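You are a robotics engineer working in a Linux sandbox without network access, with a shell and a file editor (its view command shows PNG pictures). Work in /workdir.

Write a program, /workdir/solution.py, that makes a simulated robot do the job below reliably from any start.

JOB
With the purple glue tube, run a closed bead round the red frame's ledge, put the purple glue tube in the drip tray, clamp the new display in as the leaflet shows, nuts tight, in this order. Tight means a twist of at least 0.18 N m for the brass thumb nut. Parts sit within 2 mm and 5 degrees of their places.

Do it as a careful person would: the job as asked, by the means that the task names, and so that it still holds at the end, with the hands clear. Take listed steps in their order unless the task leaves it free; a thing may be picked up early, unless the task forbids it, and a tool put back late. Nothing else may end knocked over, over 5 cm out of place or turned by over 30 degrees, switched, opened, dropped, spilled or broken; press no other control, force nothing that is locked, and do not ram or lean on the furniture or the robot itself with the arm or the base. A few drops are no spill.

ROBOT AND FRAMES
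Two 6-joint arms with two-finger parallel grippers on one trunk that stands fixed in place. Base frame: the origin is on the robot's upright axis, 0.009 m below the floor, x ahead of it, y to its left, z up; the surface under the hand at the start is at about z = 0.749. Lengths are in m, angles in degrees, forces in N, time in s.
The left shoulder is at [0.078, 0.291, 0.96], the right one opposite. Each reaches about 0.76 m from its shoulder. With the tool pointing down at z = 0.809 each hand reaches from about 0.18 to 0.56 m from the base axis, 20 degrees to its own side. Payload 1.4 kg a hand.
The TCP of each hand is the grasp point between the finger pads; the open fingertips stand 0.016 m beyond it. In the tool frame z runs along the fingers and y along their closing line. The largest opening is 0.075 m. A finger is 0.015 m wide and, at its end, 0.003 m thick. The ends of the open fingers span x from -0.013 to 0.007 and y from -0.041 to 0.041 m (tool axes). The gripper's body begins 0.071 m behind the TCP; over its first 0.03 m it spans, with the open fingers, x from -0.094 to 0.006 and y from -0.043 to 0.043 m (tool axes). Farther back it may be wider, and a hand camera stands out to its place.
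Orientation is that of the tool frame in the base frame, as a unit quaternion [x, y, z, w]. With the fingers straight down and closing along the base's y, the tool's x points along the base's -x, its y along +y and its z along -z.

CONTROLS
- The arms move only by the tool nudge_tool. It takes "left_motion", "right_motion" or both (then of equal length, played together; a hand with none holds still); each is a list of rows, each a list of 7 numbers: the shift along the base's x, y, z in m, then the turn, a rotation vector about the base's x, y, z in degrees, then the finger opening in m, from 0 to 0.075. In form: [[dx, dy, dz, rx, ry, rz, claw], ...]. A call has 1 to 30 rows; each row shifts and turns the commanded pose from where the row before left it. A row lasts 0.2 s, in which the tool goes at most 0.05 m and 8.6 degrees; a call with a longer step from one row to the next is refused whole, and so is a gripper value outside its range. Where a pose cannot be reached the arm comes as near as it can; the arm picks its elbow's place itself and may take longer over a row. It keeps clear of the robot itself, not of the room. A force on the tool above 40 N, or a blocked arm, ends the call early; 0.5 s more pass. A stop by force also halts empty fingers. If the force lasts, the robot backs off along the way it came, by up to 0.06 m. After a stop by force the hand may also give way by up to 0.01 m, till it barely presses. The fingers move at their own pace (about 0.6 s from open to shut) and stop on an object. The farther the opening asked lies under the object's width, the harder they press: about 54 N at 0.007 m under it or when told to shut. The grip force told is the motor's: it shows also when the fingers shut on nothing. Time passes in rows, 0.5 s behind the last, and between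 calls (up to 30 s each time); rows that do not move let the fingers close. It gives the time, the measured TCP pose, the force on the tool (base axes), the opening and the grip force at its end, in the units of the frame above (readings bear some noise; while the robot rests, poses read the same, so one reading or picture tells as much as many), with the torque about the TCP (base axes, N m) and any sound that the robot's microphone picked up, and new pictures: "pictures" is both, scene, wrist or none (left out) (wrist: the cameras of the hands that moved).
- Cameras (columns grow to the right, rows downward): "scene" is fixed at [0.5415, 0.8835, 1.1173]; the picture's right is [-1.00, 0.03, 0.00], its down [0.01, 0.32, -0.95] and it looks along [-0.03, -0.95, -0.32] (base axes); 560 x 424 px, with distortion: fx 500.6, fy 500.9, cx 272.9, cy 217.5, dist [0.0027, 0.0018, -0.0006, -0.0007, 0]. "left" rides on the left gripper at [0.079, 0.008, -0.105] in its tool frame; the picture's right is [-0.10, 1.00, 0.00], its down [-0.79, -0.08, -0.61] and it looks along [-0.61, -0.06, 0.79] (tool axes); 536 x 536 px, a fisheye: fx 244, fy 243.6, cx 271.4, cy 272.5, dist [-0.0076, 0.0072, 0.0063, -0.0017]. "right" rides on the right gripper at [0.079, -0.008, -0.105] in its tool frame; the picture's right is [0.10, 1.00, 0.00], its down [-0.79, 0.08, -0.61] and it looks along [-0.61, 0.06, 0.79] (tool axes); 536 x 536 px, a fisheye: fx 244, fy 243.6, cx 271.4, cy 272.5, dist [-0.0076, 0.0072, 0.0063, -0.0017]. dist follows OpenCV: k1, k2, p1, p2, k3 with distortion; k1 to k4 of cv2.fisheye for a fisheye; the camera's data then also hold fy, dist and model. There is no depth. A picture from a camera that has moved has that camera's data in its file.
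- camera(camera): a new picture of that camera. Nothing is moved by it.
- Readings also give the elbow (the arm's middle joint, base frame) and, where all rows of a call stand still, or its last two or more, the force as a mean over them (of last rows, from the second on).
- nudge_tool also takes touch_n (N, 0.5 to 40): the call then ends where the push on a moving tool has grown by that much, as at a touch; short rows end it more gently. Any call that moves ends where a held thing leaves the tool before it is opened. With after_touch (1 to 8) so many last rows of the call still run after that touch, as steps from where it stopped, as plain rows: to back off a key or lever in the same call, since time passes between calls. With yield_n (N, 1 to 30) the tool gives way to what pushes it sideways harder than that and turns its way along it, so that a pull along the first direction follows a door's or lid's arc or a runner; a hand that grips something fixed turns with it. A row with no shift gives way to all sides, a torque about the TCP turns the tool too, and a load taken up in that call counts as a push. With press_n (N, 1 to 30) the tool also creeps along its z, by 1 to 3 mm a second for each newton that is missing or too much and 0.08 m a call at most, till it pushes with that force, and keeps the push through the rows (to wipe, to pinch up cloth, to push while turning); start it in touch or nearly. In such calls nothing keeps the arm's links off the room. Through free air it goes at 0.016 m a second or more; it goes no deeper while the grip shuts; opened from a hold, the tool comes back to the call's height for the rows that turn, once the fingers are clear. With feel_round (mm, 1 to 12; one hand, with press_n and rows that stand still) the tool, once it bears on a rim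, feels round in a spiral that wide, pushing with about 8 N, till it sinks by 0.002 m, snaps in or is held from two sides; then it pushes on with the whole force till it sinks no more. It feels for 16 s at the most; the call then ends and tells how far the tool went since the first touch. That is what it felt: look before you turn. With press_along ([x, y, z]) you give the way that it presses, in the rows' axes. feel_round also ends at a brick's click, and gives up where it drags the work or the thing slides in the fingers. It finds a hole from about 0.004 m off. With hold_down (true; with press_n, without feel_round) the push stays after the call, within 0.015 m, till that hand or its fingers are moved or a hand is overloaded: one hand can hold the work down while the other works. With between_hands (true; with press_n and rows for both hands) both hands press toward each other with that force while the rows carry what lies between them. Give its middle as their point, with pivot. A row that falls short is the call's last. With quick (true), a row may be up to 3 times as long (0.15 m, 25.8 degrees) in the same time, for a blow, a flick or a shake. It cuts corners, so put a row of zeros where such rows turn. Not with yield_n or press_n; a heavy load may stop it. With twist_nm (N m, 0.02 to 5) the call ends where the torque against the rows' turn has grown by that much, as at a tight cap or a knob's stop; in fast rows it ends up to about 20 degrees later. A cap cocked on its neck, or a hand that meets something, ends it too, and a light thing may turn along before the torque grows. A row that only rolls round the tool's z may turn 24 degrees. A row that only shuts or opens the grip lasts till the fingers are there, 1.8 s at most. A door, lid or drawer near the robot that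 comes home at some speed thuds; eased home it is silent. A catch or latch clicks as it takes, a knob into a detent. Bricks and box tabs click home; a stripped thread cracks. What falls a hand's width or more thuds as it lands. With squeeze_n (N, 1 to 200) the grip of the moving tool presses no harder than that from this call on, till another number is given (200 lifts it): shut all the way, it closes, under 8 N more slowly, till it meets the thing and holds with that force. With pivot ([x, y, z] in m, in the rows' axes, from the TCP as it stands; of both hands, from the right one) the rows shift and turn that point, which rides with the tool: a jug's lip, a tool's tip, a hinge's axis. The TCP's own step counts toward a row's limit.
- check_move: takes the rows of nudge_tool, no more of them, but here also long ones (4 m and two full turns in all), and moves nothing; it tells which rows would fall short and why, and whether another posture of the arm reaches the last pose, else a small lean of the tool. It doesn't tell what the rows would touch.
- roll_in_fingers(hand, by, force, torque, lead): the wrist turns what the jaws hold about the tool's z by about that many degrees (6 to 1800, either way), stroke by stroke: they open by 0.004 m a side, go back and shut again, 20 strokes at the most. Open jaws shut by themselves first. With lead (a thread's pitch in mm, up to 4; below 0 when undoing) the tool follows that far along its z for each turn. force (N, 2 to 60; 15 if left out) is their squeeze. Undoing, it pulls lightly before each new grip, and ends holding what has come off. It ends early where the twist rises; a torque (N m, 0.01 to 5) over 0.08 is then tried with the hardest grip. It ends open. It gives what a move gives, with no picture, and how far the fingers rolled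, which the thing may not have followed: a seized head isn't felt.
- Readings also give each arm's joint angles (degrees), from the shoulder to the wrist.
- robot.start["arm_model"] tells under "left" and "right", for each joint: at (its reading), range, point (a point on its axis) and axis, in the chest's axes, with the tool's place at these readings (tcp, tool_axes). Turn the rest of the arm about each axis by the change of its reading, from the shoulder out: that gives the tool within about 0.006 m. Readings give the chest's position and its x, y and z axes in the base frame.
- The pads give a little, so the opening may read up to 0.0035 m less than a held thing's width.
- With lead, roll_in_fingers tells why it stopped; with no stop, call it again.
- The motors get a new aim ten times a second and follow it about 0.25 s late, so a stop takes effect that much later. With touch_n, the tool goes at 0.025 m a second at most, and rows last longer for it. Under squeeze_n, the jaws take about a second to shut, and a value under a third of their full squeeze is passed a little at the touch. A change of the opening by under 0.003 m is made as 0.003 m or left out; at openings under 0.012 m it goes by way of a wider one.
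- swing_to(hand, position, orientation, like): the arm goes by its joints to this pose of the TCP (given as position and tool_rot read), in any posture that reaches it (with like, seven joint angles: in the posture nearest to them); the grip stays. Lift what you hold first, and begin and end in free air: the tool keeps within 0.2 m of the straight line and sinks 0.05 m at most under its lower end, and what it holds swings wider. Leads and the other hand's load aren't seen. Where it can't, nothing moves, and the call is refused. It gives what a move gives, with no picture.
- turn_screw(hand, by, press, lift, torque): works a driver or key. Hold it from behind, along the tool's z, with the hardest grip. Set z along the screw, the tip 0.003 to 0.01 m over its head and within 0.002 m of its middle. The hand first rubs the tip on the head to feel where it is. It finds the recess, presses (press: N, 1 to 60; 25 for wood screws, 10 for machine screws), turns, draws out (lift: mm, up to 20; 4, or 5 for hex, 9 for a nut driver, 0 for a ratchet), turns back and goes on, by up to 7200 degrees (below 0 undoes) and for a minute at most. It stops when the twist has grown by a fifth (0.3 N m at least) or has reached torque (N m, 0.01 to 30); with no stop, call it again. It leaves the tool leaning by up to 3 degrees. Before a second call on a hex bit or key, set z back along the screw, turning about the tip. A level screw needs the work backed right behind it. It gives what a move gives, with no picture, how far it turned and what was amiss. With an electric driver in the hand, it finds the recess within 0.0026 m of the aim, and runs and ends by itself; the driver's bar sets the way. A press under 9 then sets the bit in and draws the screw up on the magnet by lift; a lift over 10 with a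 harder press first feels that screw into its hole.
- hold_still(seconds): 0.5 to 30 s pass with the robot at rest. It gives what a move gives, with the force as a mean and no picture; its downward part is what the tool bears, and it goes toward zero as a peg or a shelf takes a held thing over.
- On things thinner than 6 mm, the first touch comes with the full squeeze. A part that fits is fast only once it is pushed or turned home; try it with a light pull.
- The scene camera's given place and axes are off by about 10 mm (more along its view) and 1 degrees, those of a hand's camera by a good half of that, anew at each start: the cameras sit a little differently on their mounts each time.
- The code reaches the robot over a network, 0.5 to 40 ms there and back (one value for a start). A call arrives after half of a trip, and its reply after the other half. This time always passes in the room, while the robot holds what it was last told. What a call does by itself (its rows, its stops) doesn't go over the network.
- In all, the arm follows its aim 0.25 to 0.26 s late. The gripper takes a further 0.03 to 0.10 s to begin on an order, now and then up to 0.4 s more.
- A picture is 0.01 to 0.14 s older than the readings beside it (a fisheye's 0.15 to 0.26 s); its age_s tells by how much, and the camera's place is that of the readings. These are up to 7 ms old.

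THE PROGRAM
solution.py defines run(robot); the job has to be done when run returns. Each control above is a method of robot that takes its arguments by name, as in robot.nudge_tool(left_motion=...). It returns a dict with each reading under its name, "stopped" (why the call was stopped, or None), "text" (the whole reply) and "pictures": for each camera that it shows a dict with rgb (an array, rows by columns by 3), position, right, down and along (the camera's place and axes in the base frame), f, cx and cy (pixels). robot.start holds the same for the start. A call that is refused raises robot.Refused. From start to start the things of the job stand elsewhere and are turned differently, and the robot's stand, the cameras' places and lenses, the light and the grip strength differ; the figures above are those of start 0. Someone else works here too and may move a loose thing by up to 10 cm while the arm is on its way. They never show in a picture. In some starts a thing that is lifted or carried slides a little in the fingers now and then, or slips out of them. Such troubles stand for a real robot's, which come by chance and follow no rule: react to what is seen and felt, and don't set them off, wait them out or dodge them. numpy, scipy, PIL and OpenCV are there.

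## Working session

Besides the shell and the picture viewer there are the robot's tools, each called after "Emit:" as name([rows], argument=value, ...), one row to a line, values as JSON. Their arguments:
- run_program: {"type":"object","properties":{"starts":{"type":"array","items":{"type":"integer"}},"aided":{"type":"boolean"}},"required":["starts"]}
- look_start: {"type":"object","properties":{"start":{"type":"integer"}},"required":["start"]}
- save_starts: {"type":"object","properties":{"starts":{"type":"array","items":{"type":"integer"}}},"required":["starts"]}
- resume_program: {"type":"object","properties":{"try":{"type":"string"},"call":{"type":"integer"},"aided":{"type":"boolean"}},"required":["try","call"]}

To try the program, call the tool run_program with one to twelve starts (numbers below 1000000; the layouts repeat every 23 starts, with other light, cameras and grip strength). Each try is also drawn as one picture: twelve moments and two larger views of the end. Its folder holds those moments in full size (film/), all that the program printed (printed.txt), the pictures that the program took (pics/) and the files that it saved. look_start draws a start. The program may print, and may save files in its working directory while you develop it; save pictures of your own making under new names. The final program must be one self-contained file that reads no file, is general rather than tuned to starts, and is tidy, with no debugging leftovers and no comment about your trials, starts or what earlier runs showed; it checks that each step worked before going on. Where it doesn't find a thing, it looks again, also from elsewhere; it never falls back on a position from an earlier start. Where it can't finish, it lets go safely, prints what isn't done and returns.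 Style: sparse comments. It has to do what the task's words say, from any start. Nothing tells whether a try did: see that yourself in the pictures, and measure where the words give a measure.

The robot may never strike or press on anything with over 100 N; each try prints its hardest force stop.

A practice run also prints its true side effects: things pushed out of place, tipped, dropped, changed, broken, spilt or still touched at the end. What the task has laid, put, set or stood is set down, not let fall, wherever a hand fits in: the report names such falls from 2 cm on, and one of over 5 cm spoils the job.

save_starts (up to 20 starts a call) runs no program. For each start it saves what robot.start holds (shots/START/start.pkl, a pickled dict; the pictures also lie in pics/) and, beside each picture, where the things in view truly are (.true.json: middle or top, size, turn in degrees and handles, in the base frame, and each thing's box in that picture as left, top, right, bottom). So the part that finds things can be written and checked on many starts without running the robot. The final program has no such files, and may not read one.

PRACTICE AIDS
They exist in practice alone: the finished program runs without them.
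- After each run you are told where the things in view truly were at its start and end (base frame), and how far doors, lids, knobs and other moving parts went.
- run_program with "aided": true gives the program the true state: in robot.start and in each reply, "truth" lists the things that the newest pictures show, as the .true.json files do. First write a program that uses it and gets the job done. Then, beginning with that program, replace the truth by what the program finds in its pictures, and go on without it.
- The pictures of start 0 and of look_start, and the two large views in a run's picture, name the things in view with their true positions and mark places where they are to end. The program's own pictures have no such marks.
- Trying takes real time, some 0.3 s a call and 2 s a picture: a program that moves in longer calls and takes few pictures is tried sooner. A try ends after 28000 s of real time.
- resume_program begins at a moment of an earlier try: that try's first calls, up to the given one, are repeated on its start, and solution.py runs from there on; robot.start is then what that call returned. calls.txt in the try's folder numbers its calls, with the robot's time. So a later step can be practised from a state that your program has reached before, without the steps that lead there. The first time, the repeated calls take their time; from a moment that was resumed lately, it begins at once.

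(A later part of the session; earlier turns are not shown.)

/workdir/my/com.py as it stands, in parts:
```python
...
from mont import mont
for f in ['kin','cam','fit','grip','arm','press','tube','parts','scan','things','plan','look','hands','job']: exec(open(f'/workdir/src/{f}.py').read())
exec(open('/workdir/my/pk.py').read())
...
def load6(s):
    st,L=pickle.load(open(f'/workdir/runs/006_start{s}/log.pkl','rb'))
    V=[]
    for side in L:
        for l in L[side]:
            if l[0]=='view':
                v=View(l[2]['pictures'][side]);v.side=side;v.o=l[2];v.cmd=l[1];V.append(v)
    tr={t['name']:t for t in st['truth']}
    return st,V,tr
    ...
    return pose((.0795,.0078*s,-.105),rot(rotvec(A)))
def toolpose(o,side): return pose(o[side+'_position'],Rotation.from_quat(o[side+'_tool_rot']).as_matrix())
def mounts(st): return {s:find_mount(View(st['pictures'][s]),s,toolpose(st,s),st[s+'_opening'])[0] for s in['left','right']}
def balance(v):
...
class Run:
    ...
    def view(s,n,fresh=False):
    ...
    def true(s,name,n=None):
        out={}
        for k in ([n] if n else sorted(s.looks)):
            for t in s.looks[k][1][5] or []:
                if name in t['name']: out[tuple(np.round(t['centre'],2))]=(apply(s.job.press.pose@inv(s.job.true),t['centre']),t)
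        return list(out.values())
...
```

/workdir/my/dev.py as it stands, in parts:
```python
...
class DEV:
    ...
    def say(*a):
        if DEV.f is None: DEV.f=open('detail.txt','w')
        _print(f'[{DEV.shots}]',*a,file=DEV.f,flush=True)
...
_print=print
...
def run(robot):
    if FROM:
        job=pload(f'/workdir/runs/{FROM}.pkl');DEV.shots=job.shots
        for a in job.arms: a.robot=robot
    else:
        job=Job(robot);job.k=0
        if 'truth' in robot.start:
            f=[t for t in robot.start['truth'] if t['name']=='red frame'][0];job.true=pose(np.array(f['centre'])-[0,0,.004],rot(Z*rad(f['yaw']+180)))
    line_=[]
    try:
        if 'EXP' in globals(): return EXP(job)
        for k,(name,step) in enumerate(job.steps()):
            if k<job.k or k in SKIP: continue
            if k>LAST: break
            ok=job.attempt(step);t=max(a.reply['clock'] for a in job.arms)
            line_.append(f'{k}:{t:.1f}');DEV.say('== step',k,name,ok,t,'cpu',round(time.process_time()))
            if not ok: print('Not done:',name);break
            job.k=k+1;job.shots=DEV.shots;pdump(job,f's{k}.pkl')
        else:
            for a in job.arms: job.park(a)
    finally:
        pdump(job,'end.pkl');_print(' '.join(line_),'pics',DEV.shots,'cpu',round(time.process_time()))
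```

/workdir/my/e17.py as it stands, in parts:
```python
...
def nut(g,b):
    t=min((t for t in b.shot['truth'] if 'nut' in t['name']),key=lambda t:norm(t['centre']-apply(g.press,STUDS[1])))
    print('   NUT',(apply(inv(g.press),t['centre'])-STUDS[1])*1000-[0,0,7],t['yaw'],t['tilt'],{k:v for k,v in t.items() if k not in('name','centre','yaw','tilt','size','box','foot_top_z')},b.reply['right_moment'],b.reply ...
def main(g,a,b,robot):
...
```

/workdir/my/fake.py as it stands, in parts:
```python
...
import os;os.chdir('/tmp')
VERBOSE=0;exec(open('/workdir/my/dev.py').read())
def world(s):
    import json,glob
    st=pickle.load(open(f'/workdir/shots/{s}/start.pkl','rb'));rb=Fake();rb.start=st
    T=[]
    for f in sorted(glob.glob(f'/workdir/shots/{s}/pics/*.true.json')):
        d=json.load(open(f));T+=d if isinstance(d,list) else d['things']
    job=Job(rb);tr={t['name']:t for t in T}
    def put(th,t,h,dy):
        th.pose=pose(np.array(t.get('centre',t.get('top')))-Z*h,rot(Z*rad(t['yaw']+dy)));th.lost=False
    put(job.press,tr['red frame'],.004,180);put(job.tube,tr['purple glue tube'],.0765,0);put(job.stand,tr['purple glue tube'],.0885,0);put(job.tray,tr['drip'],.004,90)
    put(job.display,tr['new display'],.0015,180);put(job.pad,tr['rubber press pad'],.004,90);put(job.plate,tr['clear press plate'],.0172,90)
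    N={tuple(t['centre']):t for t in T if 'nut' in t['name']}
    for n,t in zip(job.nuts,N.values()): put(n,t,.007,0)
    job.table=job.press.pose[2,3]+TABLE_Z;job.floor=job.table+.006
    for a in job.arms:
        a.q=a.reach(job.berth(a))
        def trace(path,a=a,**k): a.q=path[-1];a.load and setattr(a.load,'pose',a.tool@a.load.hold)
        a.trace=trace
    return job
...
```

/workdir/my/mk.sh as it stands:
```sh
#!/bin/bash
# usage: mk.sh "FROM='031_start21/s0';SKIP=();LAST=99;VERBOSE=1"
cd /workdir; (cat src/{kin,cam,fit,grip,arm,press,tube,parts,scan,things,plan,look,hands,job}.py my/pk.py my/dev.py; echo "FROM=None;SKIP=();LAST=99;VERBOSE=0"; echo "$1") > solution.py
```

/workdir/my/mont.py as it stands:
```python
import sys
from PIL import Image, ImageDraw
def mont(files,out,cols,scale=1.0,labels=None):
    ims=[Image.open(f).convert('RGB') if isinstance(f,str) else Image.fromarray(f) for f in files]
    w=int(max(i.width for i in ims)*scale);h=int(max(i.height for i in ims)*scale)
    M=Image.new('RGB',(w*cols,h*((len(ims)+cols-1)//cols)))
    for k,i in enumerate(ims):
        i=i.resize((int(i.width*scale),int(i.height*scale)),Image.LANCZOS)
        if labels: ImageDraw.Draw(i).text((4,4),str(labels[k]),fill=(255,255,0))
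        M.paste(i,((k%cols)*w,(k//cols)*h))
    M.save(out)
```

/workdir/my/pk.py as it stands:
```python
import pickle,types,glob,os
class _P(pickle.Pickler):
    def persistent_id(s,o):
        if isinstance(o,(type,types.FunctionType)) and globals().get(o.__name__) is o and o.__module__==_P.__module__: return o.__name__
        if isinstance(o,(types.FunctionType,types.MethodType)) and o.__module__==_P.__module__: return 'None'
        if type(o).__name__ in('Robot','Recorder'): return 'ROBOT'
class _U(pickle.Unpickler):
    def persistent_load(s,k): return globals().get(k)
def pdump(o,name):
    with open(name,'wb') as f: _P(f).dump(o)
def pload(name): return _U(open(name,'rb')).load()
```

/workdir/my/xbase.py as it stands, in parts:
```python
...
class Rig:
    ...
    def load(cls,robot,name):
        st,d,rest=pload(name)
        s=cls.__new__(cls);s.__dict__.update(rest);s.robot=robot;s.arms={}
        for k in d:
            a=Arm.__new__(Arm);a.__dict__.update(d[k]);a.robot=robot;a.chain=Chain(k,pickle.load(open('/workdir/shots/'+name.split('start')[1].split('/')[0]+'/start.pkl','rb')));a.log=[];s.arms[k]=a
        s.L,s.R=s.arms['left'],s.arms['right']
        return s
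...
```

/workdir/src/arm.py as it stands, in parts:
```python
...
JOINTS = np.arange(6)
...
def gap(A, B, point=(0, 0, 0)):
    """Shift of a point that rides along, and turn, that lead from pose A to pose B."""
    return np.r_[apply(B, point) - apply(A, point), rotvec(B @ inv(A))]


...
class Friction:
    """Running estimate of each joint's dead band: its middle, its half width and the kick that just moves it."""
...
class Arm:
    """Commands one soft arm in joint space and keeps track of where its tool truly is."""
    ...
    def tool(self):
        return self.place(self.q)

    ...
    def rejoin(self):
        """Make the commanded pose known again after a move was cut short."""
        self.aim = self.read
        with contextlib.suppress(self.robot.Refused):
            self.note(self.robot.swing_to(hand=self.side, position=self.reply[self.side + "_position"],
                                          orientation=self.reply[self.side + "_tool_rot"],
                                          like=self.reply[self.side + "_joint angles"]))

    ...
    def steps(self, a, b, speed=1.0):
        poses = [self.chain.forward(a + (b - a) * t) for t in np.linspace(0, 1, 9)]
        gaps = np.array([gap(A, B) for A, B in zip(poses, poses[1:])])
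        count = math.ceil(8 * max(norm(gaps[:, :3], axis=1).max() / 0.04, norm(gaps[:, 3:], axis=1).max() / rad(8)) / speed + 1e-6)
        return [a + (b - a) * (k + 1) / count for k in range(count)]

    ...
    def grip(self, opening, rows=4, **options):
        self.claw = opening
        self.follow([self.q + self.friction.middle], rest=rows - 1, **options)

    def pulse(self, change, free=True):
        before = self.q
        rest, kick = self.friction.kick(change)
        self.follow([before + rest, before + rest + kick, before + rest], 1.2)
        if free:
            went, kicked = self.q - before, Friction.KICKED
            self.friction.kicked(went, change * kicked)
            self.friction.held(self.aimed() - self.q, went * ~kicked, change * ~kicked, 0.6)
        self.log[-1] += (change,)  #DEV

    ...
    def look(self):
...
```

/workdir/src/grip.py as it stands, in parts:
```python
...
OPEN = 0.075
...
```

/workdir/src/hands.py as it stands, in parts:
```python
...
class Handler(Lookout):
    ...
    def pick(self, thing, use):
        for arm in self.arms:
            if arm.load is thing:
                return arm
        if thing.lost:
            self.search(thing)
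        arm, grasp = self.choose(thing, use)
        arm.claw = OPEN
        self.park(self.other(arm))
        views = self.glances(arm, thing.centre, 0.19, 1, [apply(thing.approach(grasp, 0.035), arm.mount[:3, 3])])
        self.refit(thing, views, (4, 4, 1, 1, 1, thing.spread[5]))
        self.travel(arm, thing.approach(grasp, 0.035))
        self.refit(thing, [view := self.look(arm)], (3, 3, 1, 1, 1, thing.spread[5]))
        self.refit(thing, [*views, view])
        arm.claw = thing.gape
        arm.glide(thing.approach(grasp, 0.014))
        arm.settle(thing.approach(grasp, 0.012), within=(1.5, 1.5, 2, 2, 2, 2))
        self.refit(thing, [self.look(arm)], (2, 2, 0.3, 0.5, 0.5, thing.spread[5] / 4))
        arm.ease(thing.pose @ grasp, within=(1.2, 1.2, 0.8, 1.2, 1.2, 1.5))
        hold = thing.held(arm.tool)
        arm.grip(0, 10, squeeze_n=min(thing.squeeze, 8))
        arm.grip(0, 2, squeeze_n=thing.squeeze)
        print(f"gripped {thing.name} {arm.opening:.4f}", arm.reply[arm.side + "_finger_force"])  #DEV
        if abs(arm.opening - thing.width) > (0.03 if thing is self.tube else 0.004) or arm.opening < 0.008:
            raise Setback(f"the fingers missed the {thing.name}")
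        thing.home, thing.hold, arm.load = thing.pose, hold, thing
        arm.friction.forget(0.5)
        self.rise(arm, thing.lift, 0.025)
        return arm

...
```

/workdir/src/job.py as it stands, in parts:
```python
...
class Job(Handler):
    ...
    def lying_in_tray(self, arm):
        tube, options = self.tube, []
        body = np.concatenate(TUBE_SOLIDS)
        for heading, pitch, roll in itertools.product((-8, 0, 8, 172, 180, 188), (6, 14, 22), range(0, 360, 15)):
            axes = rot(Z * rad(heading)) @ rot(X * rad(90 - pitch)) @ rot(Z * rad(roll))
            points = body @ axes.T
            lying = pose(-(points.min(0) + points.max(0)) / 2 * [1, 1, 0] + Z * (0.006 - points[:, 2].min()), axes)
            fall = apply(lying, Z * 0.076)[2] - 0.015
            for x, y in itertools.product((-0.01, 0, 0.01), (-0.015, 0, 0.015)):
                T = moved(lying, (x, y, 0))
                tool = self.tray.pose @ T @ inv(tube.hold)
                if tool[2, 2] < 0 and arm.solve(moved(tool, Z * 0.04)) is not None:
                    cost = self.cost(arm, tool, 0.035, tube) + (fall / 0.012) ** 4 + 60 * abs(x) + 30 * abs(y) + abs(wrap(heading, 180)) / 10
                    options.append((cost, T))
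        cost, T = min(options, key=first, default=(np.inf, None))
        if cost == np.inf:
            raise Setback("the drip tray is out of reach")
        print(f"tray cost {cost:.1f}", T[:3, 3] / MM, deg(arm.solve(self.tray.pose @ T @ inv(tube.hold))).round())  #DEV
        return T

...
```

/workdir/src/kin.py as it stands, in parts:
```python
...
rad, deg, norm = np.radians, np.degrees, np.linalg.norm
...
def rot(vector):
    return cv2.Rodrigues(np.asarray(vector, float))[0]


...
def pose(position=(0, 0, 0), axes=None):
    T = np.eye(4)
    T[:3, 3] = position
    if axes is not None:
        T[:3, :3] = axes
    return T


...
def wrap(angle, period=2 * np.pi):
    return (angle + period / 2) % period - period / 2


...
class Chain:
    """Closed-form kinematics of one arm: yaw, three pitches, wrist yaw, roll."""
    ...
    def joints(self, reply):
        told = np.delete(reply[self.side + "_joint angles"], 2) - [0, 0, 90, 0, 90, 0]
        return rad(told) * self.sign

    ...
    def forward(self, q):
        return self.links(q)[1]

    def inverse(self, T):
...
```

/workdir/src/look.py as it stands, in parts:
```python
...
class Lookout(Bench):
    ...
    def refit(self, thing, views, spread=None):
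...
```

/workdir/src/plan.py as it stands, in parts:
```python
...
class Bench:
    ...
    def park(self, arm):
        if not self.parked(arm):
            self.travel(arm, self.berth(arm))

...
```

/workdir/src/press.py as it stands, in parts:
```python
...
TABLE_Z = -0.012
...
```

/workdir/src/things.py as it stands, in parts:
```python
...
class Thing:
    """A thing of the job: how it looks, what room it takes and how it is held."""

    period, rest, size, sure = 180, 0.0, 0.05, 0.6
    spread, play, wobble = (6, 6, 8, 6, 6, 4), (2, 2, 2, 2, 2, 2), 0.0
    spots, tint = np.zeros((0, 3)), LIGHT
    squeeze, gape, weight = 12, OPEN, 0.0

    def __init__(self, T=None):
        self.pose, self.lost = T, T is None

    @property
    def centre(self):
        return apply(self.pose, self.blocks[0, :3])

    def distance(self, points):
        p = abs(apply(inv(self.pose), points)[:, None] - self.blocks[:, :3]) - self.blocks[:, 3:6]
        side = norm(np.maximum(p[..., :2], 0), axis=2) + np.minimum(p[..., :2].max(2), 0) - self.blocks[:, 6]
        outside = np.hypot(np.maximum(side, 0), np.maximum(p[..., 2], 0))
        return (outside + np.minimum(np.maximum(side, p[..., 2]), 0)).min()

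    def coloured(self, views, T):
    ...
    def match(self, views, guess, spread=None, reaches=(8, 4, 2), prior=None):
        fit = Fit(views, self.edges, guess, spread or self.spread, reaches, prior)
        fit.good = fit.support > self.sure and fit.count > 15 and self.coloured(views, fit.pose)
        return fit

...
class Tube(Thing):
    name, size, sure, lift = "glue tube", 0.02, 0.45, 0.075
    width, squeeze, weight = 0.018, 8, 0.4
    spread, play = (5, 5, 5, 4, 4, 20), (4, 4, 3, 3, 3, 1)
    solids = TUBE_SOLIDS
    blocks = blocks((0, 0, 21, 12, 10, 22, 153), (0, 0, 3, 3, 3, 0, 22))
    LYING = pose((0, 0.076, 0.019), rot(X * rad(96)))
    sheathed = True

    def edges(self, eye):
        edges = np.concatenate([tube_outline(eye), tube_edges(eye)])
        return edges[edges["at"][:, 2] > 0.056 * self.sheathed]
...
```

View /workdir/my/m0.png

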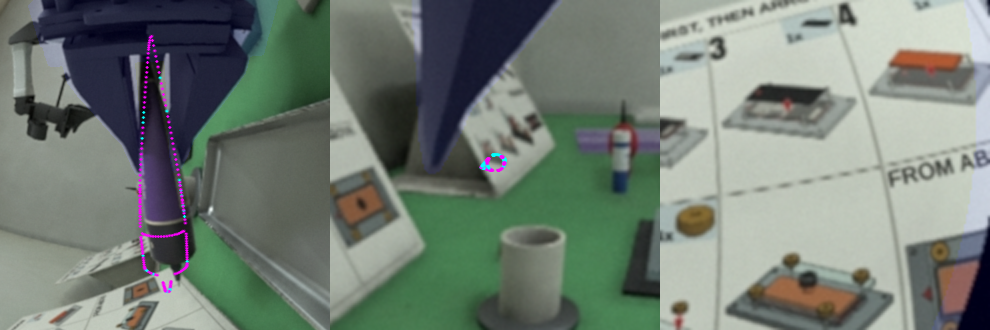

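```bash
cd /workdir; cat > my/ed.py <<'E'
def sub(f,*pairs):
    p=f'/workdir/src/{f}.py' if '/' not in f else '/workdir/'+f;s=open(p).read()
    for a,b in zip(pairs[::2],pairs[1::2]):
        assert s.count(a)==1,(f,s.count(a),a)
        s=s.replace(a,b)
    open(p,'w').write(s)
def put(f,start,end,new):
    p=f'/workdir/src/{f}.py' if '/' not in f else '/workdir/'+f;s=open(p).read();assert s.count(start)==1,(s.count(start),start);a=s.index(start);b=s.index(end,a+1) if end else len(s)
    open(p,'w').write(s[:a]+new+s[b:])
E
cd my; python3 - <<'E'
from ed import *
sub('job',"(-8, 0, 8, 172, 180, 188)","(-98, -90, -82, 82, 90, 98)","abs(wrap(heading, 180)) / 10","abs(abs(heading) - 90) / 10")
sub('arm',"""    def pulse(self""","""    def clasp(self, force):
        for _ in range(8):
            before = self.opening
            self.grip(0, 3, squeeze_n=force)
            if before - self.opening < 0.0005:
                return

    def pulse(self""")
sub('hands',"""        arm.grip(0, 10, squeeze_n=min(thing.squeeze, 8))
        arm.grip(0, 2, squeeze_n=thing.squeeze)
""","""        arm.clasp(8)
        arm.grip(0, 2, squeeze_n=thing.squeeze)
""","""        self.refit(thing, [view := self.look(arm)], (3, 3, 1, 1, 1, thing.spread[5]))
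        self.refit(thing, [*views, view])
""","""        self.refit(thing, [view := self.look(arm)], thing.nearby * np.array([3, 3, 1, 1, 1, 3]))
        self.refit(thing, [*views, view], thing.nearby * np.array(thing.spread))
""","(2, 2, 0.3, 0.5, 0.5, thing.spread[5] / 4)","thing.nearby * np.array([2, 2, 0.3, 0.5, 0.5, 1])")
sub('things',"""    squeeze, gape, weight = 12, OPEN, 0.0
""","""    squeeze, gape, weight, nearby = 12, OPEN, 0.0, 1.0
""","""    width, squeeze, weight = 0.018, 8, 0.4
""","""    width, squeeze, gape, weight, nearby = 0.018, 8, 0.055, 0.4, 0.05
""","""        fit.good = fit.support > self.sure and fit.count > 15 and self.coloured(views, fit.pose)
""","""        close = min(norm(gap(view.pose, fit.pose)[:3]) for view in views) < 0.5
        fit.good = close and fit.support > self.sure and fit.count > 15 and self.coloured(views, fit.pose)
""",'"glue tube", 0.02, 0.45, 0.075','"glue tube", 0.02, 0.3, 0.075')
E
cd ..; my/mk.sh "SKIP=() if START==21 else (1,);LAST=1 if START==21 else 7;DEV.tries=2"; python3 -c "import solution"
```

```text
(no output)
```

Emit:
run_program(starts=[21,16,3], aided=true)

```text
start 21: the program crashed; ended at 117 s after 69 calls; force stops 0; side effects: none; picture: runs/034_start21/film.png
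truly, at the start (base frame, m): purple glue tube middle [0.571, -0.009, 0.827], turned -19.0 degrees; red frame middle [0.411, 0.048, 0.754], turned -179.0 degrees; drip top [0.555, 0.175, 0.742], turned -73.0 degrees; new display middle [0.298, 0.295, 0.752], turned 179.0 degrees; rubber press pad middle [0.403, 0.293, 0.755], turned -91.0 degrees; clear press plate middle [0.541, -0.16, 0.768], turned 13.0 degrees; brass thumb nut middle [0.346, -0.326, 0.745], turned 74.0 degrees; brass thumb nut middle [0.286, -0.042, 0.745], turned 67.0 degrees; brass thumb nut middle [0.272, -0.234, 0.745], turned 43.0 degrees; brass thumb nut middle [0.314, 0.129, 0.745], turned 165.0 degrees; clamp rest middle [0.443, -0.187, 0.745], turned -93.0 degrees; display rest middle [0.348, 0.294, 0.745], turned -91.0 degrees; drip tray middle [0.555, 0.175, 0.747], turned -73.0 degrees; glue stand middle [0.571, -0.009, 0.769], turned -109.0 degrees; teal mister middle [0.448, -0.417, 0.793], turned -89.0 degrees; blue swab tube middle [0.548, -0.4, 0.779], turned -89.0 degrees
truly, at the end (base frame, m): purple glue tube middle [0.571, -0.009, 0.827], turned -19.0 degrees; red frame middle [0.411, 0.048, 0.754], turned -179.0 degrees; drip top [0.555, 0.175, 0.742], turned -73.0 degrees; new display middle [0.298, 0.295, 0.752], turned 179.0 degrees; rubber press pad middle [0.403, 0.293, 0.755], turned -91.0 degrees; clear press plate middle [0.541, -0.16, 0.768], turned 13.0 degrees; brass thumb nut middle [0.346, -0.326, 0.745], turned 74.0 degrees; brass thumb nut middle [0.286, -0.042, 0.745], turned 67.0 degrees; brass thumb nut middle [0.272, -0.234, 0.745], turned 43.0 degrees; brass thumb nut middle [0.314, 0.129, 0.745], turned 165.0 degrees; glue stand middle [0.571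, -0.009, 0.769], turned -109.0 degrees; drip tray middle [0.555, 0.175, 0.747], turned -73.0 degrees; clamp rest middle [0.443, -0.187, 0.745], turned -93.0 degrees; yellow lens brush middle [0.439, -0.497, 0.791], turned -89.0 degrees; cleaning caddy middle [0.329, -0.499, 0.755], turned -89.0 degrees; leaflet middle [0.775, 0.076, 0.871], turned -97.0 degrees
0:96.5 pics 20 cpu 17
Traceback (most recent call last):
  File "solution.py", line 1804, in run
    ok=job.attempt(step);t=max(a.reply['clock'] for a in job.arms)
  File "solution.py", line 1747, in attempt
    step()
    ~~~~^^
  File "solution.py", line 1546, in run_bead
    tube, arm = self.tube, self.take_tube()
                           ~~~~~~~~~~~~~~^^
  File "solution.py", line 1541, in take_tube
    arm = self.pick(self.tube, lambda arm, grasp: self.gluing_yaw(arm, grasp)[0] + 40 * norm(self.tray.centre - arm.chain.foot))
  File "solution.py", line 1436, in pick
    self.refit(thing, [view := self.look(arm)], thing.nearby * np.array([3, 3, 1, 1, 1, 3]))
    ~~~~~~~~~~^^^^^^^^^^^^^^^^^^^^^^^^^^^^^^^^^^^^^^^^^^^^^^^^^^^^^^^^^^^^^^^^^^^^^^^^^^^^^^
  File "solution.py", line 1343, in refit
    fits = [thing.match(views, moved(thing.pose, shift), spread, prior=thing.pose) for shift in NEARBY]
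            ~~~~~~~~~~~^^^^^^^^^^^^^^^^^^^^^^^^^^^^^^^^^^^^^^^^^^^^^^^^^^^^^^^^^^^
  File "solution.py", line 955, in match
    fit = Fit(views, self.edges, guess, spread or self.spread, reaches, prior)
                                        ^^^^^^^^^^^^^^^^^^^^^
ValueError: The truth value of an array with more than one element is ambiguous. Use a.any() or a.all()

start 16: the program crashed; ended at 115 s after 67 calls; force stops 0; side effects: none; picture: runs/034_start16/film.png
truly, at the start (base frame, m): purple glue tube middle [0.556, -0.089, 0.828], turned -22.0 degrees; red frame middle [0.392, 0.015, 0.754], turned 175.0 degrees; drip top [0.592, 0.101, 0.743], turned -109.0 degrees; new display middle [0.347, 0.254, 0.752], turned -176.0 degrees; rubber press pad middle [0.452, 0.261, 0.756], turned -86.0 degrees; clear press plate middle [0.397, -0.209, 0.769], turned -99.0 degrees; brass thumb nut middle [0.308, -0.059, 0.749], turned -27.0 degrees; brass thumb nut middle [0.338, -0.347, 0.746], turned 145.0 degrees; brass thumb nut middle [0.586, -0.194, 0.746], turned 139.0 degrees; brass thumb nut middle [0.278, -0.181, 0.752], turned 30.0 degrees; clamp rest middle [0.343, -0.201, 0.745], turned -99.0 degrees; display rest middle [0.397, 0.258, 0.745], turned -86.0 degrees; glue stand middle [0.556, -0.089, 0.77], turned -112.0 degrees; teal mister middle [0.378, -0.451, 0.793], turned -95.0 degrees; blue swab tube middle [0.479, -0.445, 0.78], turned -95.0 degrees; drip tray middle [0.592, 0.101, 0.748], turned -109.0 degrees
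truly, at the end (base frame, m): purple glue tube middle [0.556, -0.089, 0.828], turned -22.0 degrees; red frame middle [0.392, 0.015, 0.754], turned 175.0 degrees; drip top [0.592, 0.101, 0.743], turned -109.0 degrees; new display middle [0.347, 0.254, 0.752], turned -176.0 degrees; clear press plate middle [0.397, -0.209, 0.769], turned -99.0 degrees; brass thumb nut middle [0.308, -0.059, 0.749], turned -27.0 degrees; brass thumb nut middle [0.338, -0.347, 0.746], turned 145.0 degrees; brass thumb nut middle [0.586, -0.194, 0.746], turned 139.0 degrees; brass thumb nut middle [0.278, -0.181, 0.752], turned 30.0 degrees; glue stand middle [0.556, -0.089, 0.77], turned -112.0 degrees; drip tray middle [0.592, 0.101, 0.748], turned -109.0 degrees; clamp rest middle [0.343, -0.201, 0.745], turned -99.0 degrees; teal mister middle [0.378, -0.451, 0.793], turned -95.0 degrees; yellow lens brush middle [0.361, -0.53, 0.791], turned -95.0 degrees; cleaning caddy middle [0.251, -0.519, 0.756], turned -95.0 degrees; leaflet middle [0.781, 0.008, 0.871], turned -94.0 degrees
0:93.5 pics 20 cpu 17
Traceback (most recent call last):
  File "solution.py", line 1804, in run
    ok=job.attempt(step);t=max(a.reply['clock'] for a in job.arms)
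  File "solution.py", line 1747, in attempt
    step()
    ~~~~^^
  File "solution.py", line 1586, in lay_tube
    arm = self.take_tube()
  File "solution.py", line 1541, in take_tube
    arm = self.pick(self.tube, lambda arm, grasp: self.gluing_yaw(arm, grasp)[0] + 40 * norm(self.tray.centre - arm.chain.foot))
  File "solution.py", line 1436, in pick
    self.refit(thing, [view := self.look(arm)], thing.nearby * np.array([3, 3, 1, 1, 1, 3]))
    ~~~~~~~~~~^^^^^^^^^^^^^^^^^^^^^^^^^^^^^^^^^^^^^^^^^^^^^^^^^^^^^^^^^^^^^^^^^^^^^^^^^^^^^^
  File "solution.py", line 1343, in refit
    fits = [thing.match(views, moved(thing.pose, shift), spread, prior=thing.pose) for shift in NEARBY]
            ~~~~~~~~~~~^^^^^^^^^^^^^^^^^^^^^^^^^^^^^^^^^^^^^^^^^^^^^^^^^^^^^^^^^^^
  File "solution.py", line 955, in match
    fit = Fit(views, self.edges, guess, spread or self.spread, reaches, prior)
                                        ^^^^^^^^^^^^^^^^^^^^^
ValueError: The truth value of an array with more than one element is ambiguous. Use a.any() or a.all()

start 3: the program crashed; ended at 105 s after 65 calls; force stops 0; side effects: none; picture: runs/034_start3/film.png
truly, at the start (base frame, m): purple glue tube middle [0.665, 0.082, 0.837], turned -24.0 degrees; red frame middle [0.531, 0.088, 0.763], turned -177.0 degrees; drip top [0.713, 0.29, 0.752], turned -96.0 degrees; new display middle [0.428, 0.31, 0.761], turned -168.0 degrees; rubber press pad middle [0.531, 0.332, 0.765], turned -78.0 degrees; clear press plate middle [0.692, -0.13, 0.774], turned -16.0 degrees; brass thumb nut middle [0.407, 0.129, 0.755], turned -9.0 degrees; brass thumb nut middle [0.407, -0.213, 0.755], turned -142.0 degrees; brass thumb nut middle [0.426, -0.004, 0.755], turned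 71.0 degrees; brass thumb nut middle [0.418, -0.307, 0.755], turned -141.0 degrees; cleaning caddy middle [0.465, -0.46, 0.765], turned -87.0 degrees; display rest middle [0.477, 0.321, 0.754], turned -78.0 degrees; yellow lens brush middle [0.575, -0.456, 0.8], turned -87.0 degrees; teal mister middle [0.582, -0.375, 0.802], turned -87.0 degrees; orange squeegee middle [0.588, -0.53, 0.779], turned -67.0 degrees; glue stand middle [0.665, 0.082, 0.779], turned -114.0 degrees
truly, at the end (base frame, m): purple glue tube middle [0.665, 0.082, 0.837], turned -24.0 degrees; red frame middle [0.531, 0.088, 0.763], turned -177.0 degrees; drip top [0.713, 0.29, 0.752], turned -96.0 degrees; new display middle [0.428, 0.31, 0.761], turned -168.0 degrees; rubber press pad middle [0.531, 0.332, 0.765], turned -78.0 degrees; clear press plate middle [0.692, -0.13, 0.774], turned -16.0 degrees; brass thumb nut middle [0.407, 0.129, 0.755], turned -9.0 degrees; brass thumb nut middle [0.407, -0.213, 0.755], turned -142.0 degrees; brass thumb nut middle [0.426, -0.004, 0.755], turned 71.0 degrees; brass thumb nut middle [0.418, -0.307, 0.755], turned -141.0 degrees; glue stand middle [0.665, 0.082, 0.779], turned -114.0 degrees; drip tray middle [0.713, 0.29, 0.757], turned -96.0 degrees; display rest middle [0.477, 0.321, 0.754], turned -78.0 degrees; leaflet middle [0.897, 0.154, 0.88], turned -89.0 degrees; clamp rest middle [0.557, -0.146, 0.754], turned -87.0 degrees; cleaning caddy middle [0.465, -0.46, 0.765], turned -87.0 degrees
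0:85.3 pics 20 cpu 16
Traceback (most recent call last):
  File "solution.py", line 1804, in run
    ok=job.attempt(step);t=max(a.reply['clock'] for a in job.arms)
  File "solution.py", line 1747, in attempt
    step()
    ~~~~^^
  File "solution.py", line 1586, in lay_tube
    arm = self.take_tube()
  File "solution.py", line 1541, in take_tube
    arm = self.pick(self.tube, lambda arm, grasp: self.gluing_yaw(arm, grasp)[0] + 40 * norm(self.tray.centre - arm.chain.foot))
  File "solution.py", line 1436, in pick
    self.refit(thing, [view := self.look(arm)], thing.nearby * np.array([3, 3, 1, 1, 1, 3]))
    ~~~~~~~~~~^^^^^^^^^^^^^^^^^^^^^^^^^^^^^^^^^^^^^^^^^^^^^^^^^^^^^^^^^^^^^^^^^^^^^^^^^^^^^^
  File "solution.py", line 1343, in refit
    fits = [thing.match(views, moved(thing.pose, shift), spread, prior=thing.pose) for shift in NEARBY]
            ~~~~~~~~~~~^^^^^^^^^^^^^^^^^^^^^^^^^^^^^^^^^^^^^^^^^^^^^^^^^^^^^^^^^^^
  File "solution.py", line 955, in match
    fit = Fit(views, self.edges, guess, spread or self.spread, reaches, prior)
                                        ^^^^^^^^^^^^^^^^^^^^^
ValueError: The truth value of an array with more than one element is ambiguous. Use a.any() or a.all()
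```

```bash
cd /workdir/my; python3 - <<'E'
from ed import *
sub('things',"spread or self.spread","self.spread if spread is None else spread")
sub('my/dev.py',"""    finally:
""","""    except Exception as e:
        import traceback;DEV.say(traceback.format_exc());_print('CRASH',repr(e)[:80])
    finally:
""")
E
cat > smoke.py <<'E'
# whole job on a stand-in robot with stubbed vision: catches crashes and planning gaps
from com import *
import os,json,glob;os.makedirs(f'/tmp/smoke{sys.argv[1]}',exist_ok=True);os.chdir(f'/tmp/smoke{sys.argv[1]}')
VERBOSE=0;exec(open('/workdir/my/dev.py').read());DEV.tries=1
RealFit=Fit;seenfit=set()
class Fit:
    def __init__(s,views,edges,guess,spread,reaches=(6,3,2),prior=None):
        key=(sys._getframe(1).f_lineno,sys._getframe(2).f_lineno,sys._getframe(3).f_lineno)
        if key not in seenfit: seenfit.add(key);RealFit(views,edges,guess,spread,reaches[:1],prior)
        s.pose=guess if prior is None else prior;s.count=300;s.support=.95;s.cover=np.eye(6)*1e-8;s.matches=[]
Thing.coloured=lambda *a:True
class Sim:
    class Refused(Exception): pass
    def __init__(s,st):
        s.start=st;s.ch={k:Chain(k,st) for k in('left','right')};s.q={k:c.joints(st) for k,c in s.ch.items()};s.c=dict(s.q);s.aim={k:toolpose(st,k) for k in s.q};s.op={k:.075 for k in s.q};s.t=0;s.sq=200
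    def reply(s):
        r={'clock':s.t,'stopped':None,'text':'clock: 0'}
        for k,q in s.q.items():
            T=s.ch[k].forward(q);r.update({k+'_position':T[:3,3].tolist(),k+'_tool_rot':Rotation.from_matrix(T[:3,:3]).as_quat().tolist(),k+'_joint angles':np.insert(deg(q*s.ch[k].sign)+[0,0,90,0,90,0],2,0).tolist(),k+'_opening':s.op[k],k+'_finger_force':s.sq*.87,k+'_moment':[0,0,.6*(s.sq>=40 and s.op[k]<.03 and s.turned)],k+'_contact_force':[0,0,0]})
        return r
    turned=False
    def nudge_tool(s,**kw):
        s.sq=kw.get('squeeze_n',s.sq)
        for k in s.q:
            rows=kw.get(k+'_motion')
            if not rows: continue
            assert len(rows)<=30;json.dumps(kw)
            for r in rows+[[0]*6+rows[-1][6:]]*3:
                assert norm(r[:3])<=.05 and norm(r[3:6])<=8.6 and 0<=r[6]<=.075,r
                A=s.aim[k];s.aim[k]=pose(A[:3,3]+r[:3],rot(rad(r[3:6]))@A[:3,:3]);c=s.ch[k].inverse(s.aim[k]);s.c[k]=s.c[k]+.7*(c-s.c[k])
                m=s.c[k]-Friction.USUAL[0];s.q[k]=np.clip(s.q[k],m-Friction.USUAL[1]+(JOINTS==0)*Arm.PLAY,m+Friction.USUAL[1]-(JOINTS==0)*Arm.PLAY)
            s.t+=.2*len(rows)+.5;a=s.job.arms[k=='right'];th=min((t for t in s.job.things if hasattr(t,'width')),key=lambda t:t.distance(a.tool[None,:3,3])+.005*(t in s.job.fitted[:3]))
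            s.op[k]=max(rows[-1][6],(a.load or th).width*(rows[-1][6]<.01));s.turned=abs(sum(r[5] for r in rows))>5 or s.turned and rows[-1][6]<.01
        return s.reply()
    def hold_still(s,seconds): s.t+=seconds;return s.reply()
    def camera(s,camera): return {'pictures':s.start['pictures']}
def world(s):
    st=pickle.load(open(f'/workdir/shots/{s}/start.pkl','rb'));rb=Sim(st);T=[]
    for f in sorted(glob.glob(f'/workdir/shots/{s}/pics/*.true.json')):
        d=json.load(open(f));T+=d if isinstance(d,list) else d['things']
    job=rb.job=Job(rb);tr={t['name']:t for t in T}
    def put(th,t,h,dy): th.pose=pose(np.array(t.get('centre',t.get('top')))-Z*h,rot(Z*rad(t['yaw']+dy)));th.lost=False
    put(job.press,tr['red frame'],.004,180);put(job.tube,tr['purple glue tube'],.0765,0);put(job.stand,tr['purple glue tube'],.0885,0);put(job.tray,tr['drip'],.004,0)
    put(job.display,tr['new display'],.0015,180);put(job.pad,tr['rubber press pad'],.004,90);put(job.plate,tr['clear press plate'],.0172,90)
    N={tuple(t['centre']):t for t in T if 'nut' in t['name']}
    for n,t in zip(job.nuts,N.values()): put(n,t,.007,0)
    job.table=job.press.pose[2,3]+TABLE_Z
    for a in job.arms: job.park(a)
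    job.floor=job.table+.006
    def spot(thing,*a,**k): thing.lost=False;return True
    job.spot=spot
    for a in job.arms: a.calibrate=lambda m:None
    if 'stub' in globals(): stub(job)
    return job
if os.path.exists('/workdir/my/stub.py'): exec(open('/workdir/my/stub.py').read())
for s in map(int,sys.argv[1:]):
    t0=time.time();job=world(s);out=[];DEV.say('#### layout',s)
    for k,(name,step) in enumerate(job.steps()):
        if k==0: continue
        try: step();out.append(f'{job.arms[0].robot.t:.0f}')
        except Setback as e: out.append(f'FAIL {k} {e}');break
    _print(s,' '.join(out),'cpu',round(time.time()-t0),flush=True)
E
cat > stub.py <<'E'
def stub(job):
    job.dry=job.dry[:6]
E
python3 smoke.py 21 3 0
```

```text
choose glue tube left cost 22.3 q [-34.  46.  -3.  -8.  12.  -9.]
21 FAIL 1 the glue tube is not where it was cpu 3
choose glue tube left cost 27.5 q [-19.  55. -21.   1.  -4.   3.]
3 FAIL 1 the glue tube is not where it was cpu 2
choose glue tube left cost 27.2 q [-35.  61. -36.  21.  37. -33.]
0 FAIL 1 the glue tube is not where it was cpu 2
```

```bash
cd /workdir/my; sed -i "s|^from com import \*|exec(open('/workdir/my/com.py').read())|" smoke.py; python3 smoke.py 21 3 0
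```

```text
21 88 FAIL 2 the glue tube is not lying in the drip tray cpu 6
3 92 FAIL 2 the glue tube is not lying in the drip tray cpu 4
0 100 FAIL 2 the glue tube is not lying in the drip tray cpu 5
```

```bash
cd /workdir/my; cat > stub.py <<'E'
def stub(job):
    job.dry=job.dry[:6]
    def spot(thing,*a,**k):
        thing.lost=False
        if thing is job.tube: thing.pose=job.tray.pose@pose(Z*.004,rot(Z*rad(90)))@Tube.LYING
        return True
    job.spot=spot
E
python3 smoke.py 21 3 0; grep -E "tray cost|choose|bring" /tmp/smoke21/detail.txt | grep tray
```

```text
21 88 119 184 243 307 370 544 607 777 835 1007 1075 1249 1308 cpu 31
3 92 114 171 231 303 369 541 594 773 828 1014 1083 1253 1306 cpu 19
0 100 125 180 248 320 385 554 609 792 FAIL 10 no hand can get at the thumb nut cpu 17
[19] tray cost 1.3 [77.2  0.  16.5] [   1.   56.   -7.   32.  -28. -109.]
[150] tray cost 3.9 [-75.5   0.   12.7] [-13.  75. -35.  -1.  32.  71.]
[284] tray cost 3.9 [75.5  0.  12.7] [  4.  72. -29.  -4. -34. -71.]
```

```bash
cd /workdir; my/mk.sh "SKIP=() if START==21 else (1,);LAST=1 if START==21 else 7;DEV.tries=2"; python3 -c "import solution"
```

```text
(no output)
```

Emit:
run_program(starts=[21,16,3], aided=true)

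```text
start 21: the program ran to its end; ended at 162 s after 94 calls; force stops 0; side effects: none; picture: runs/035_start21/film.png
truly, at the start (base frame, m): purple glue tube middle [0.571, -0.009, 0.827], turned -19.0 degrees; red frame middle [0.411, 0.048, 0.754], turned -179.0 degrees; drip top [0.555, 0.175, 0.742], turned -73.0 degrees; new display middle [0.298, 0.295, 0.752], turned 179.0 degrees; rubber press pad middle [0.403, 0.293, 0.755], turned -91.0 degrees; clear press plate middle [0.541, -0.16, 0.768], turned 13.0 degrees; brass thumb nut middle [0.346, -0.326, 0.745], turned 74.0 degrees; brass thumb nut middle [0.286, -0.042, 0.745], turned 67.0 degrees; brass thumb nut middle [0.272, -0.234, 0.745], turned 43.0 degrees; brass thumb nut middle [0.314, 0.129, 0.745], turned 165.0 degrees; clamp rest middle [0.443, -0.187, 0.745], turned -93.0 degrees; display rest middle [0.348, 0.294, 0.745], turned -91.0 degrees; drip tray middle [0.555, 0.175, 0.747], turned -73.0 degrees; glue stand middle [0.571, -0.009, 0.769], turned -109.0 degrees; teal mister middle [0.448, -0.417, 0.793], turned -89.0 degrees; blue swab tube middle [0.548, -0.4, 0.779], turned -89.0 degrees
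truly, at the end (base frame, m): purple glue tube middle [0.571, -0.009, 0.827], turned -19.0 degrees; red frame middle [0.411, 0.048, 0.754], turned -179.0 degrees; drip top [0.555, 0.175, 0.742], turned -73.0 degrees; new display middle [0.298, 0.295, 0.752], turned 179.0 degrees; rubber press pad middle [0.403, 0.293, 0.755], turned -91.0 degrees; clear press plate middle [0.541, -0.16, 0.768], turned 13.0 degrees; brass thumb nut middle [0.346, -0.326, 0.745], turned 74.0 degrees; brass thumb nut middle [0.286, -0.042, 0.745], turned 67.0 degrees; brass thumb nut middle [0.272, -0.234, 0.745], turned 43.0 degrees; brass thumb nut middle [0.314, 0.129, 0.745], turned 165.0 degrees; glue stand middle [0.571, -0.009, 0.769], turned -109.0 degrees; drip tray middle [0.555, 0.175, 0.747], turned -73.0 degrees; clamp rest middle [0.443, -0.187, 0.745], turned -93.0 degrees; yellow lens brush middle [0.439, -0.497, 0.791], turned -89.0 degrees; cleaning caddy middle [0.329, -0.499, 0.755], turned -89.0 degrees; teal mister middle [0.448, -0.417, 0.793], turned -89.0 degrees
Not done: the bead of glue
0:97.6 1:161.7 pics 26 cpu 25

start 16: the program ran to its end; ended at 231 s after 135 calls; force stops 0; side effects: none; picture: runs/035_start16/film.png
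truly, at the start (base frame, m): purple glue tube middle [0.556, -0.089, 0.828], turned -22.0 degrees; red frame middle [0.392, 0.015, 0.754], turned 175.0 degrees; drip top [0.592, 0.101, 0.743], turned -109.0 degrees; new display middle [0.347, 0.254, 0.752], turned -176.0 degrees; rubber press pad middle [0.452, 0.261, 0.756], turned -86.0 degrees; clear press plate middle [0.397, -0.209, 0.769], turned -99.0 degrees; brass thumb nut middle [0.308, -0.059, 0.749], turned -27.0 degrees; brass thumb nut middle [0.338, -0.347, 0.746], turned 145.0 degrees; brass thumb nut middle [0.586, -0.194, 0.746], turned 139.0 degrees; brass thumb nut middle [0.278, -0.181, 0.752], turned 30.0 degrees; clamp rest middle [0.343, -0.201, 0.745], turned -99.0 degrees; display rest middle [0.397, 0.258, 0.745], turned -86.0 degrees; glue stand middle [0.556, -0.089, 0.77], turned -112.0 degrees; teal mister middle [0.378, -0.451, 0.793], turned -95.0 degrees; blue swab tube middle [0.479, -0.445, 0.78], turned -95.0 degrees; drip tray middle [0.592, 0.101, 0.748], turned -109.0 degrees
truly, at the end (base frame, m): purple glue tube middle [0.571, 0.095, 0.754], turned -24.0 degrees; red frame middle [0.392, 0.015, 0.754], turned 174.0 degrees; drip top [0.592, 0.101, 0.743], turned -109.0 degrees; new display middle [0.389, 0.052, 0.759], turned -174.0 degrees; rubber press pad middle [0.452, 0.261, 0.756], turned -86.0 degrees; clear press plate middle [0.397, -0.209, 0.769], turned -99.0 degrees; brass thumb nut middle [0.308, -0.059, 0.749], turned -27.0 degrees; brass thumb nut middle [0.338, -0.347, 0.746], turned 145.0 degrees; brass thumb nut middle [0.586, -0.194, 0.746], turned 139.0 degrees; brass thumb nut middle [0.278, -0.181, 0.752], turned 30.0 degrees; glue stand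 middle [0.556, -0.088, 0.77], turned -112.0 degrees; teal mister middle [0.378, -0.451, 0.793], turned -95.0 degrees; yellow lens brush middle [0.361, -0.53, 0.791], turned -95.0 degrees; drip tray middle [0.592, 0.101, 0.748], turned -109.0 degrees; clamp rest middle [0.343, -0.201, 0.745], turned -99.0 degrees; cleaning caddy middle [0.251, -0.519, 0.756], turned -95.0 degrees
Not done: the display into the frame
0:95.3 2:187.9 3:230.6 pics 27 cpu 24

start 3: the program ran to its end; ended at 202 s after 132 calls; force stops 0; side effects: none; picture: runs/035_start3/film.png
truly, at the start (base frame, m): purple glue tube middle [0.665, 0.082, 0.837], turned -24.0 degrees; red frame middle [0.531, 0.088, 0.763], turned -177.0 degrees; drip top [0.713, 0.29, 0.752], turned -96.0 degrees; new display middle [0.428, 0.31, 0.761], turned -168.0 degrees; rubber press pad middle [0.531, 0.332, 0.765], turned -78.0 degrees; clear press plate middle [0.692, -0.13, 0.774], turned -16.0 degrees; brass thumb nut middle [0.407, 0.129, 0.755], turned -9.0 degrees; brass thumb nut middle [0.407, -0.213, 0.755], turned -142.0 degrees; brass thumb nut middle [0.426, -0.004, 0.755], turned 71.0 degrees; brass thumb nut middle [0.418, -0.307, 0.755], turned -141.0 degrees; cleaning caddy middle [0.465, -0.46, 0.765], turned -87.0 degrees; display rest middle [0.477, 0.321, 0.754], turned -78.0 degrees; yellow lens brush middle [0.575, -0.456, 0.8], turned -87.0 degrees; teal mister middle [0.582, -0.375, 0.802], turned -87.0 degrees; orange squeegee middle [0.588, -0.53, 0.779], turned -67.0 degrees; glue stand middle [0.665, 0.082, 0.779], turned -114.0 degrees
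truly, at the end (base frame, m): purple glue tube middle [0.736, 0.281, 0.765], turned 174.0 degrees; red frame middle [0.531, 0.088, 0.763], turned -177.0 degrees; drip top [0.713, 0.29, 0.752], turned -96.0 degrees; new display middle [0.428, 0.31, 0.761], turned -168.0 degrees; rubber press pad middle [0.531, 0.332, 0.765], turned -78.0 degrees; clear press plate middle [0.692, -0.13, 0.774], turned -16.0 degrees; brass thumb nut middle [0.407, 0.129, 0.755], turned -9.0 degrees; brass thumb nut middle [0.407, -0.213, 0.755], turned -142.0 degrees; brass thumb nut middle [0.426, -0.004, 0.755], turned 71.0 degrees; brass thumb nut middle [0.418, -0.307, 0.755], turned -141.0 degrees; glue stand middle [0.665, 0.082, 0.779], turned -114.0 degrees; leaflet middle [0.897, 0.154, 0.88], turned -89.0 degrees; drip tray middle [0.713, 0.29, 0.757], turned -96.0 degrees; cleaning caddy middle [0.465, -0.46, 0.765], turned -87.0 degrees; display rest middle [0.477, 0.321, 0.754], turned -78.0 degrees; clamp rest middle [0.557, -0.146, 0.754], turned -87.0 degrees
Not done: the glue tube into the drip tray
0:86.4 2:202.4 pics 31 cpu 24
```

```bash
cd /workdir; cat > my/d.sh <<'E'
#!/bin/bash
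# d.sh RUN [from-shot] [exclude regex]
awk -v a=${2:-19} '{n=substr($1,2)+0; if(n>=a || $1 !~ /^\[/) print}' /workdir/runs/$1/detail.txt | grep -vE "${3:-zzzz}" | sed -e 's/  */ /g; s/\[ /[/g; s/ \]/]/g; s/ col / /; s/\. / /g; s/ True / /; s/glue //; s/thumb //; s/rubber //; s/press plate/plate/' | cut -c1-170
E
chmod +x my/d.sh; for s in 21 16 3; do my/d.sh 035_start$s; echo; done
```

```text
[19] refit tube 95 0.95 d [-0.9 -2.9 -0.5 -0.1 -0 5.7] at [159.6 -61.5 1.5 -0.7 -0.8 163.7] ERR [-0.1 -2.4 1.]
[20] refit tube 13 0.14 False d [0.2 0.4 0 -0.1 0 -0.] at [159.7 -61.1 1.5 -0.6 -0.6 163.7] ERR [0.1 -1.8 1.]
[20] Setback: the tube is not where it was.
[24] spot tube 255 0.76 d [0 0 0 0 0 0.] at [161.2 -58.2 1.6 -1.2 0.5 158.4] ERR [1.2 2.2 1.1]
[24] choose tube left cost 22.1 q [-33 46 -3 -8 9 -5.]
[25] refit tube 92 0.95 d [-4 -5.5 -0 0.1 0.4 3.4] at [157.4 -63.8 1.5 -0.6 0.4 161.9] ERR [-2.1 -3.6 1.]
[26] refit tube 19 0.20 False d [0 0 0 -0 0 0.] at [157.4 -63.8 1.5 -0.6 0.4 161.9] ERR [-2.1 -3.6 1.]
[26] Setback: the tube is not where it was.
[26] == step 1 the bead of False 161.7 cpu 25
[26] Not done: the bead of glue

[19] refit tube 84 0.83 d [0.6 0.5 0.1 0.1 0.2 -2.5] at [175.5 -88.4 1.2 -0.9 0.1 162.4] ERR [2.2 1.1 -0.3]
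[20] refit tube 36 0.38 d [-0.1 -0.1 -0 0 -0 -0.] at [175.5 -88.5 1.2 -0.9 0 162.4] ERR [2.2 0.9 -0.3]
[20] refit tube 129 0.66 d [0 -0.1 -0.1 0.1 0 -0.2] at [175.5 -88.6 1.1 -0.8 -0.1 162.2] ERR [2.3 0.7 -0.4]
[21] refit tube 33 0.37 d [0 0.1 0 -0 0 -0.] at [175.6 -88.6 1.1 -0.8 -0.1 162.2] ERR [2.3 0.8 -0.4]
[21] gripped tube 0.0181 9.3
[21] tray cost 3.5 [-76.8 -23.7 16.4] [-7 74 -43 43 -31 -83.]
[22] refit drip tray 55 1.00 d [-0.6 -2.6 0.7 -0 0.1 -0.4] at [192.4 102.2 -10.5 -2 -2.1 76.1] ERR [0.2 -0.9 0.5]
[24] spot tube 236 0.62 d [0 0 0 0 0 0.] at [145.9 24.9 15.9 14.6 125.5 103.9] ERR [-0.3 0.7 -1.]
[24] == step 2 the tube into the drip tray 187.9 cpu 23
[24] choose display left cost 1.5 q [-21 30 33 30 5 66.]
[25] refit display 132 0.78 d [-4 -3.3 2.7 -1.9 -2.6 -0.4] at [-68.4 229.1 -0.5 -0 -1.7 9.] [99 103.] ERR [-2.7 -5 -1.]
[26] refit display 152 0.89 d [2.7 3.9 -0.8 -0.1 0.9 -0.2] at [-66.1 233.3 -1.3 -0.1 -0.8 8.8] [90 91.] ERR [-0.4 -0.9 -1.8]
[26] refit display 273 0.80 d [0.1 0 -0.3 -0.3 1.1 -0.] at [-65.9 233.3 -1.5 -0.5 0.3 8.7] [91 94.] ERR [-0.3 -0.9 -2.]
[27] refit display 156 0.92 d [1 0 0.6 -0 -0.2 0.] at [-64.9 233.4 -0.9 -0.5 0.1 8.8] [91 92.] ERR [0.7 -0.7 -1.4]
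[27] gripped display 0.0673 8.4
[27] bring cost 0.9 [-47 57 -23 58 3 49.]
[27] route left spare -1
[27] >> stopped in row 14 (left hand): the held thing left the tool; the commanded pose is now the measured one
[27] Setback: a move of the left arm was cut short (stopped in row 14 (left hand): the held thing left the tool; the commanded pose is now the measured one).
[27] bring cost 0.9 [-47 57 -23 58 3 49.]
[27] route left spare -1
[27] Setback: the display slipped out of the fingers.
[27] == step 3 the display into the frame False 230.6 cpu 24
[27] Not done: the display into the frame

[19] refit tube 95 0.94 d [1.3 0.6 -1.1 -0.6 -0.2 2.1] at [134.7 -11.2 -0 -0.6 -0.2 -25.6] ERR [1.1 2.7 -1.5]
[20] refit tube 31 0.32 d [0 0.1 0 -0 0 -0.] at [134.7 -11.2 -0 -0.6 -0.2 -25.6] ERR [1.1 2.7 -1.5]
[20] refit tube 125 0.63 d [0.1 0 -0.1 -0 0.1 -0.1] at [134.8 -11.2 -0.1 -0.7 -0.2 -25.7] ERR [1.3 2.7 -1.6]
[21] refit tube 20 0.22 False d [-0 -0 0 0 -0 0.] at [134.8 -11.2 -0.1 -0.7 -0.2 -25.7] ERR [1.3 2.7 -1.6]
[21] Setback: the tube is not where it was.
[25] spot tube 214 0.53 d [0 0 0 0 0 0.] at [127.2 -12.3 1.2 -0.7 2.4 -16.5] ERR [-3 1.3 -0.3]
[25] choose tube left cost 27.5 q [-20 52 -20 2 3 -6.]
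[26] refit tube 91 0.90 d [6 2.7 -0.7 1.2 -2.9 -13.8] at [133.3 -9.9 0.5 1 -0.3 -30.2] ERR [-0.9 1.9 -1.]
[27] refit tube 46 0.48 d [0 0 0 -0 0 -0.] at [133.3 -9.9 0.5 1 -0.3 -30.2] ERR [-0.9 2 -1.]
[27] refit tube 138 0.70 d [0 -0 -0 -0 -0.1 -0.4] at [133.3 -9.9 0.5 1 -0.4 -30.6] ERR [-1 2 -1.]
[28] refit tube 31 0.34 d [-0 -0.1 -0 0 -0 0.] at [133.3 -10 0.5 1 -0.4 -30.6] ERR [-1 1.9 -1.]
[28] gripped tube 0.0190 6.5
[28] tray cost 3.8 [75.5 0 12.7] [-13 71 -26 -10 32 70.]
[29] refit drip tray 52 0.95 d [2.4 -1.4 -0.1 -0.1 0.1 -0.4] at [192.5 191.7 -10.6 -1.3 -1.2 80.8] ERR [-0 -0.5 0.4]
[31] spot tube 146 0.69 d [0 0 0 0 0 0.] at [171.9 -292.2 9.7 94.2 11.6 4.8] ERR [-29.5 -549.2 -2.8]
[31] Setback: the tube is not lying in the drip tray.
[31] == step 2 the tube into the drip tray False 202.4 cpu 24
[31] Not done: the tube into the drip tray
```

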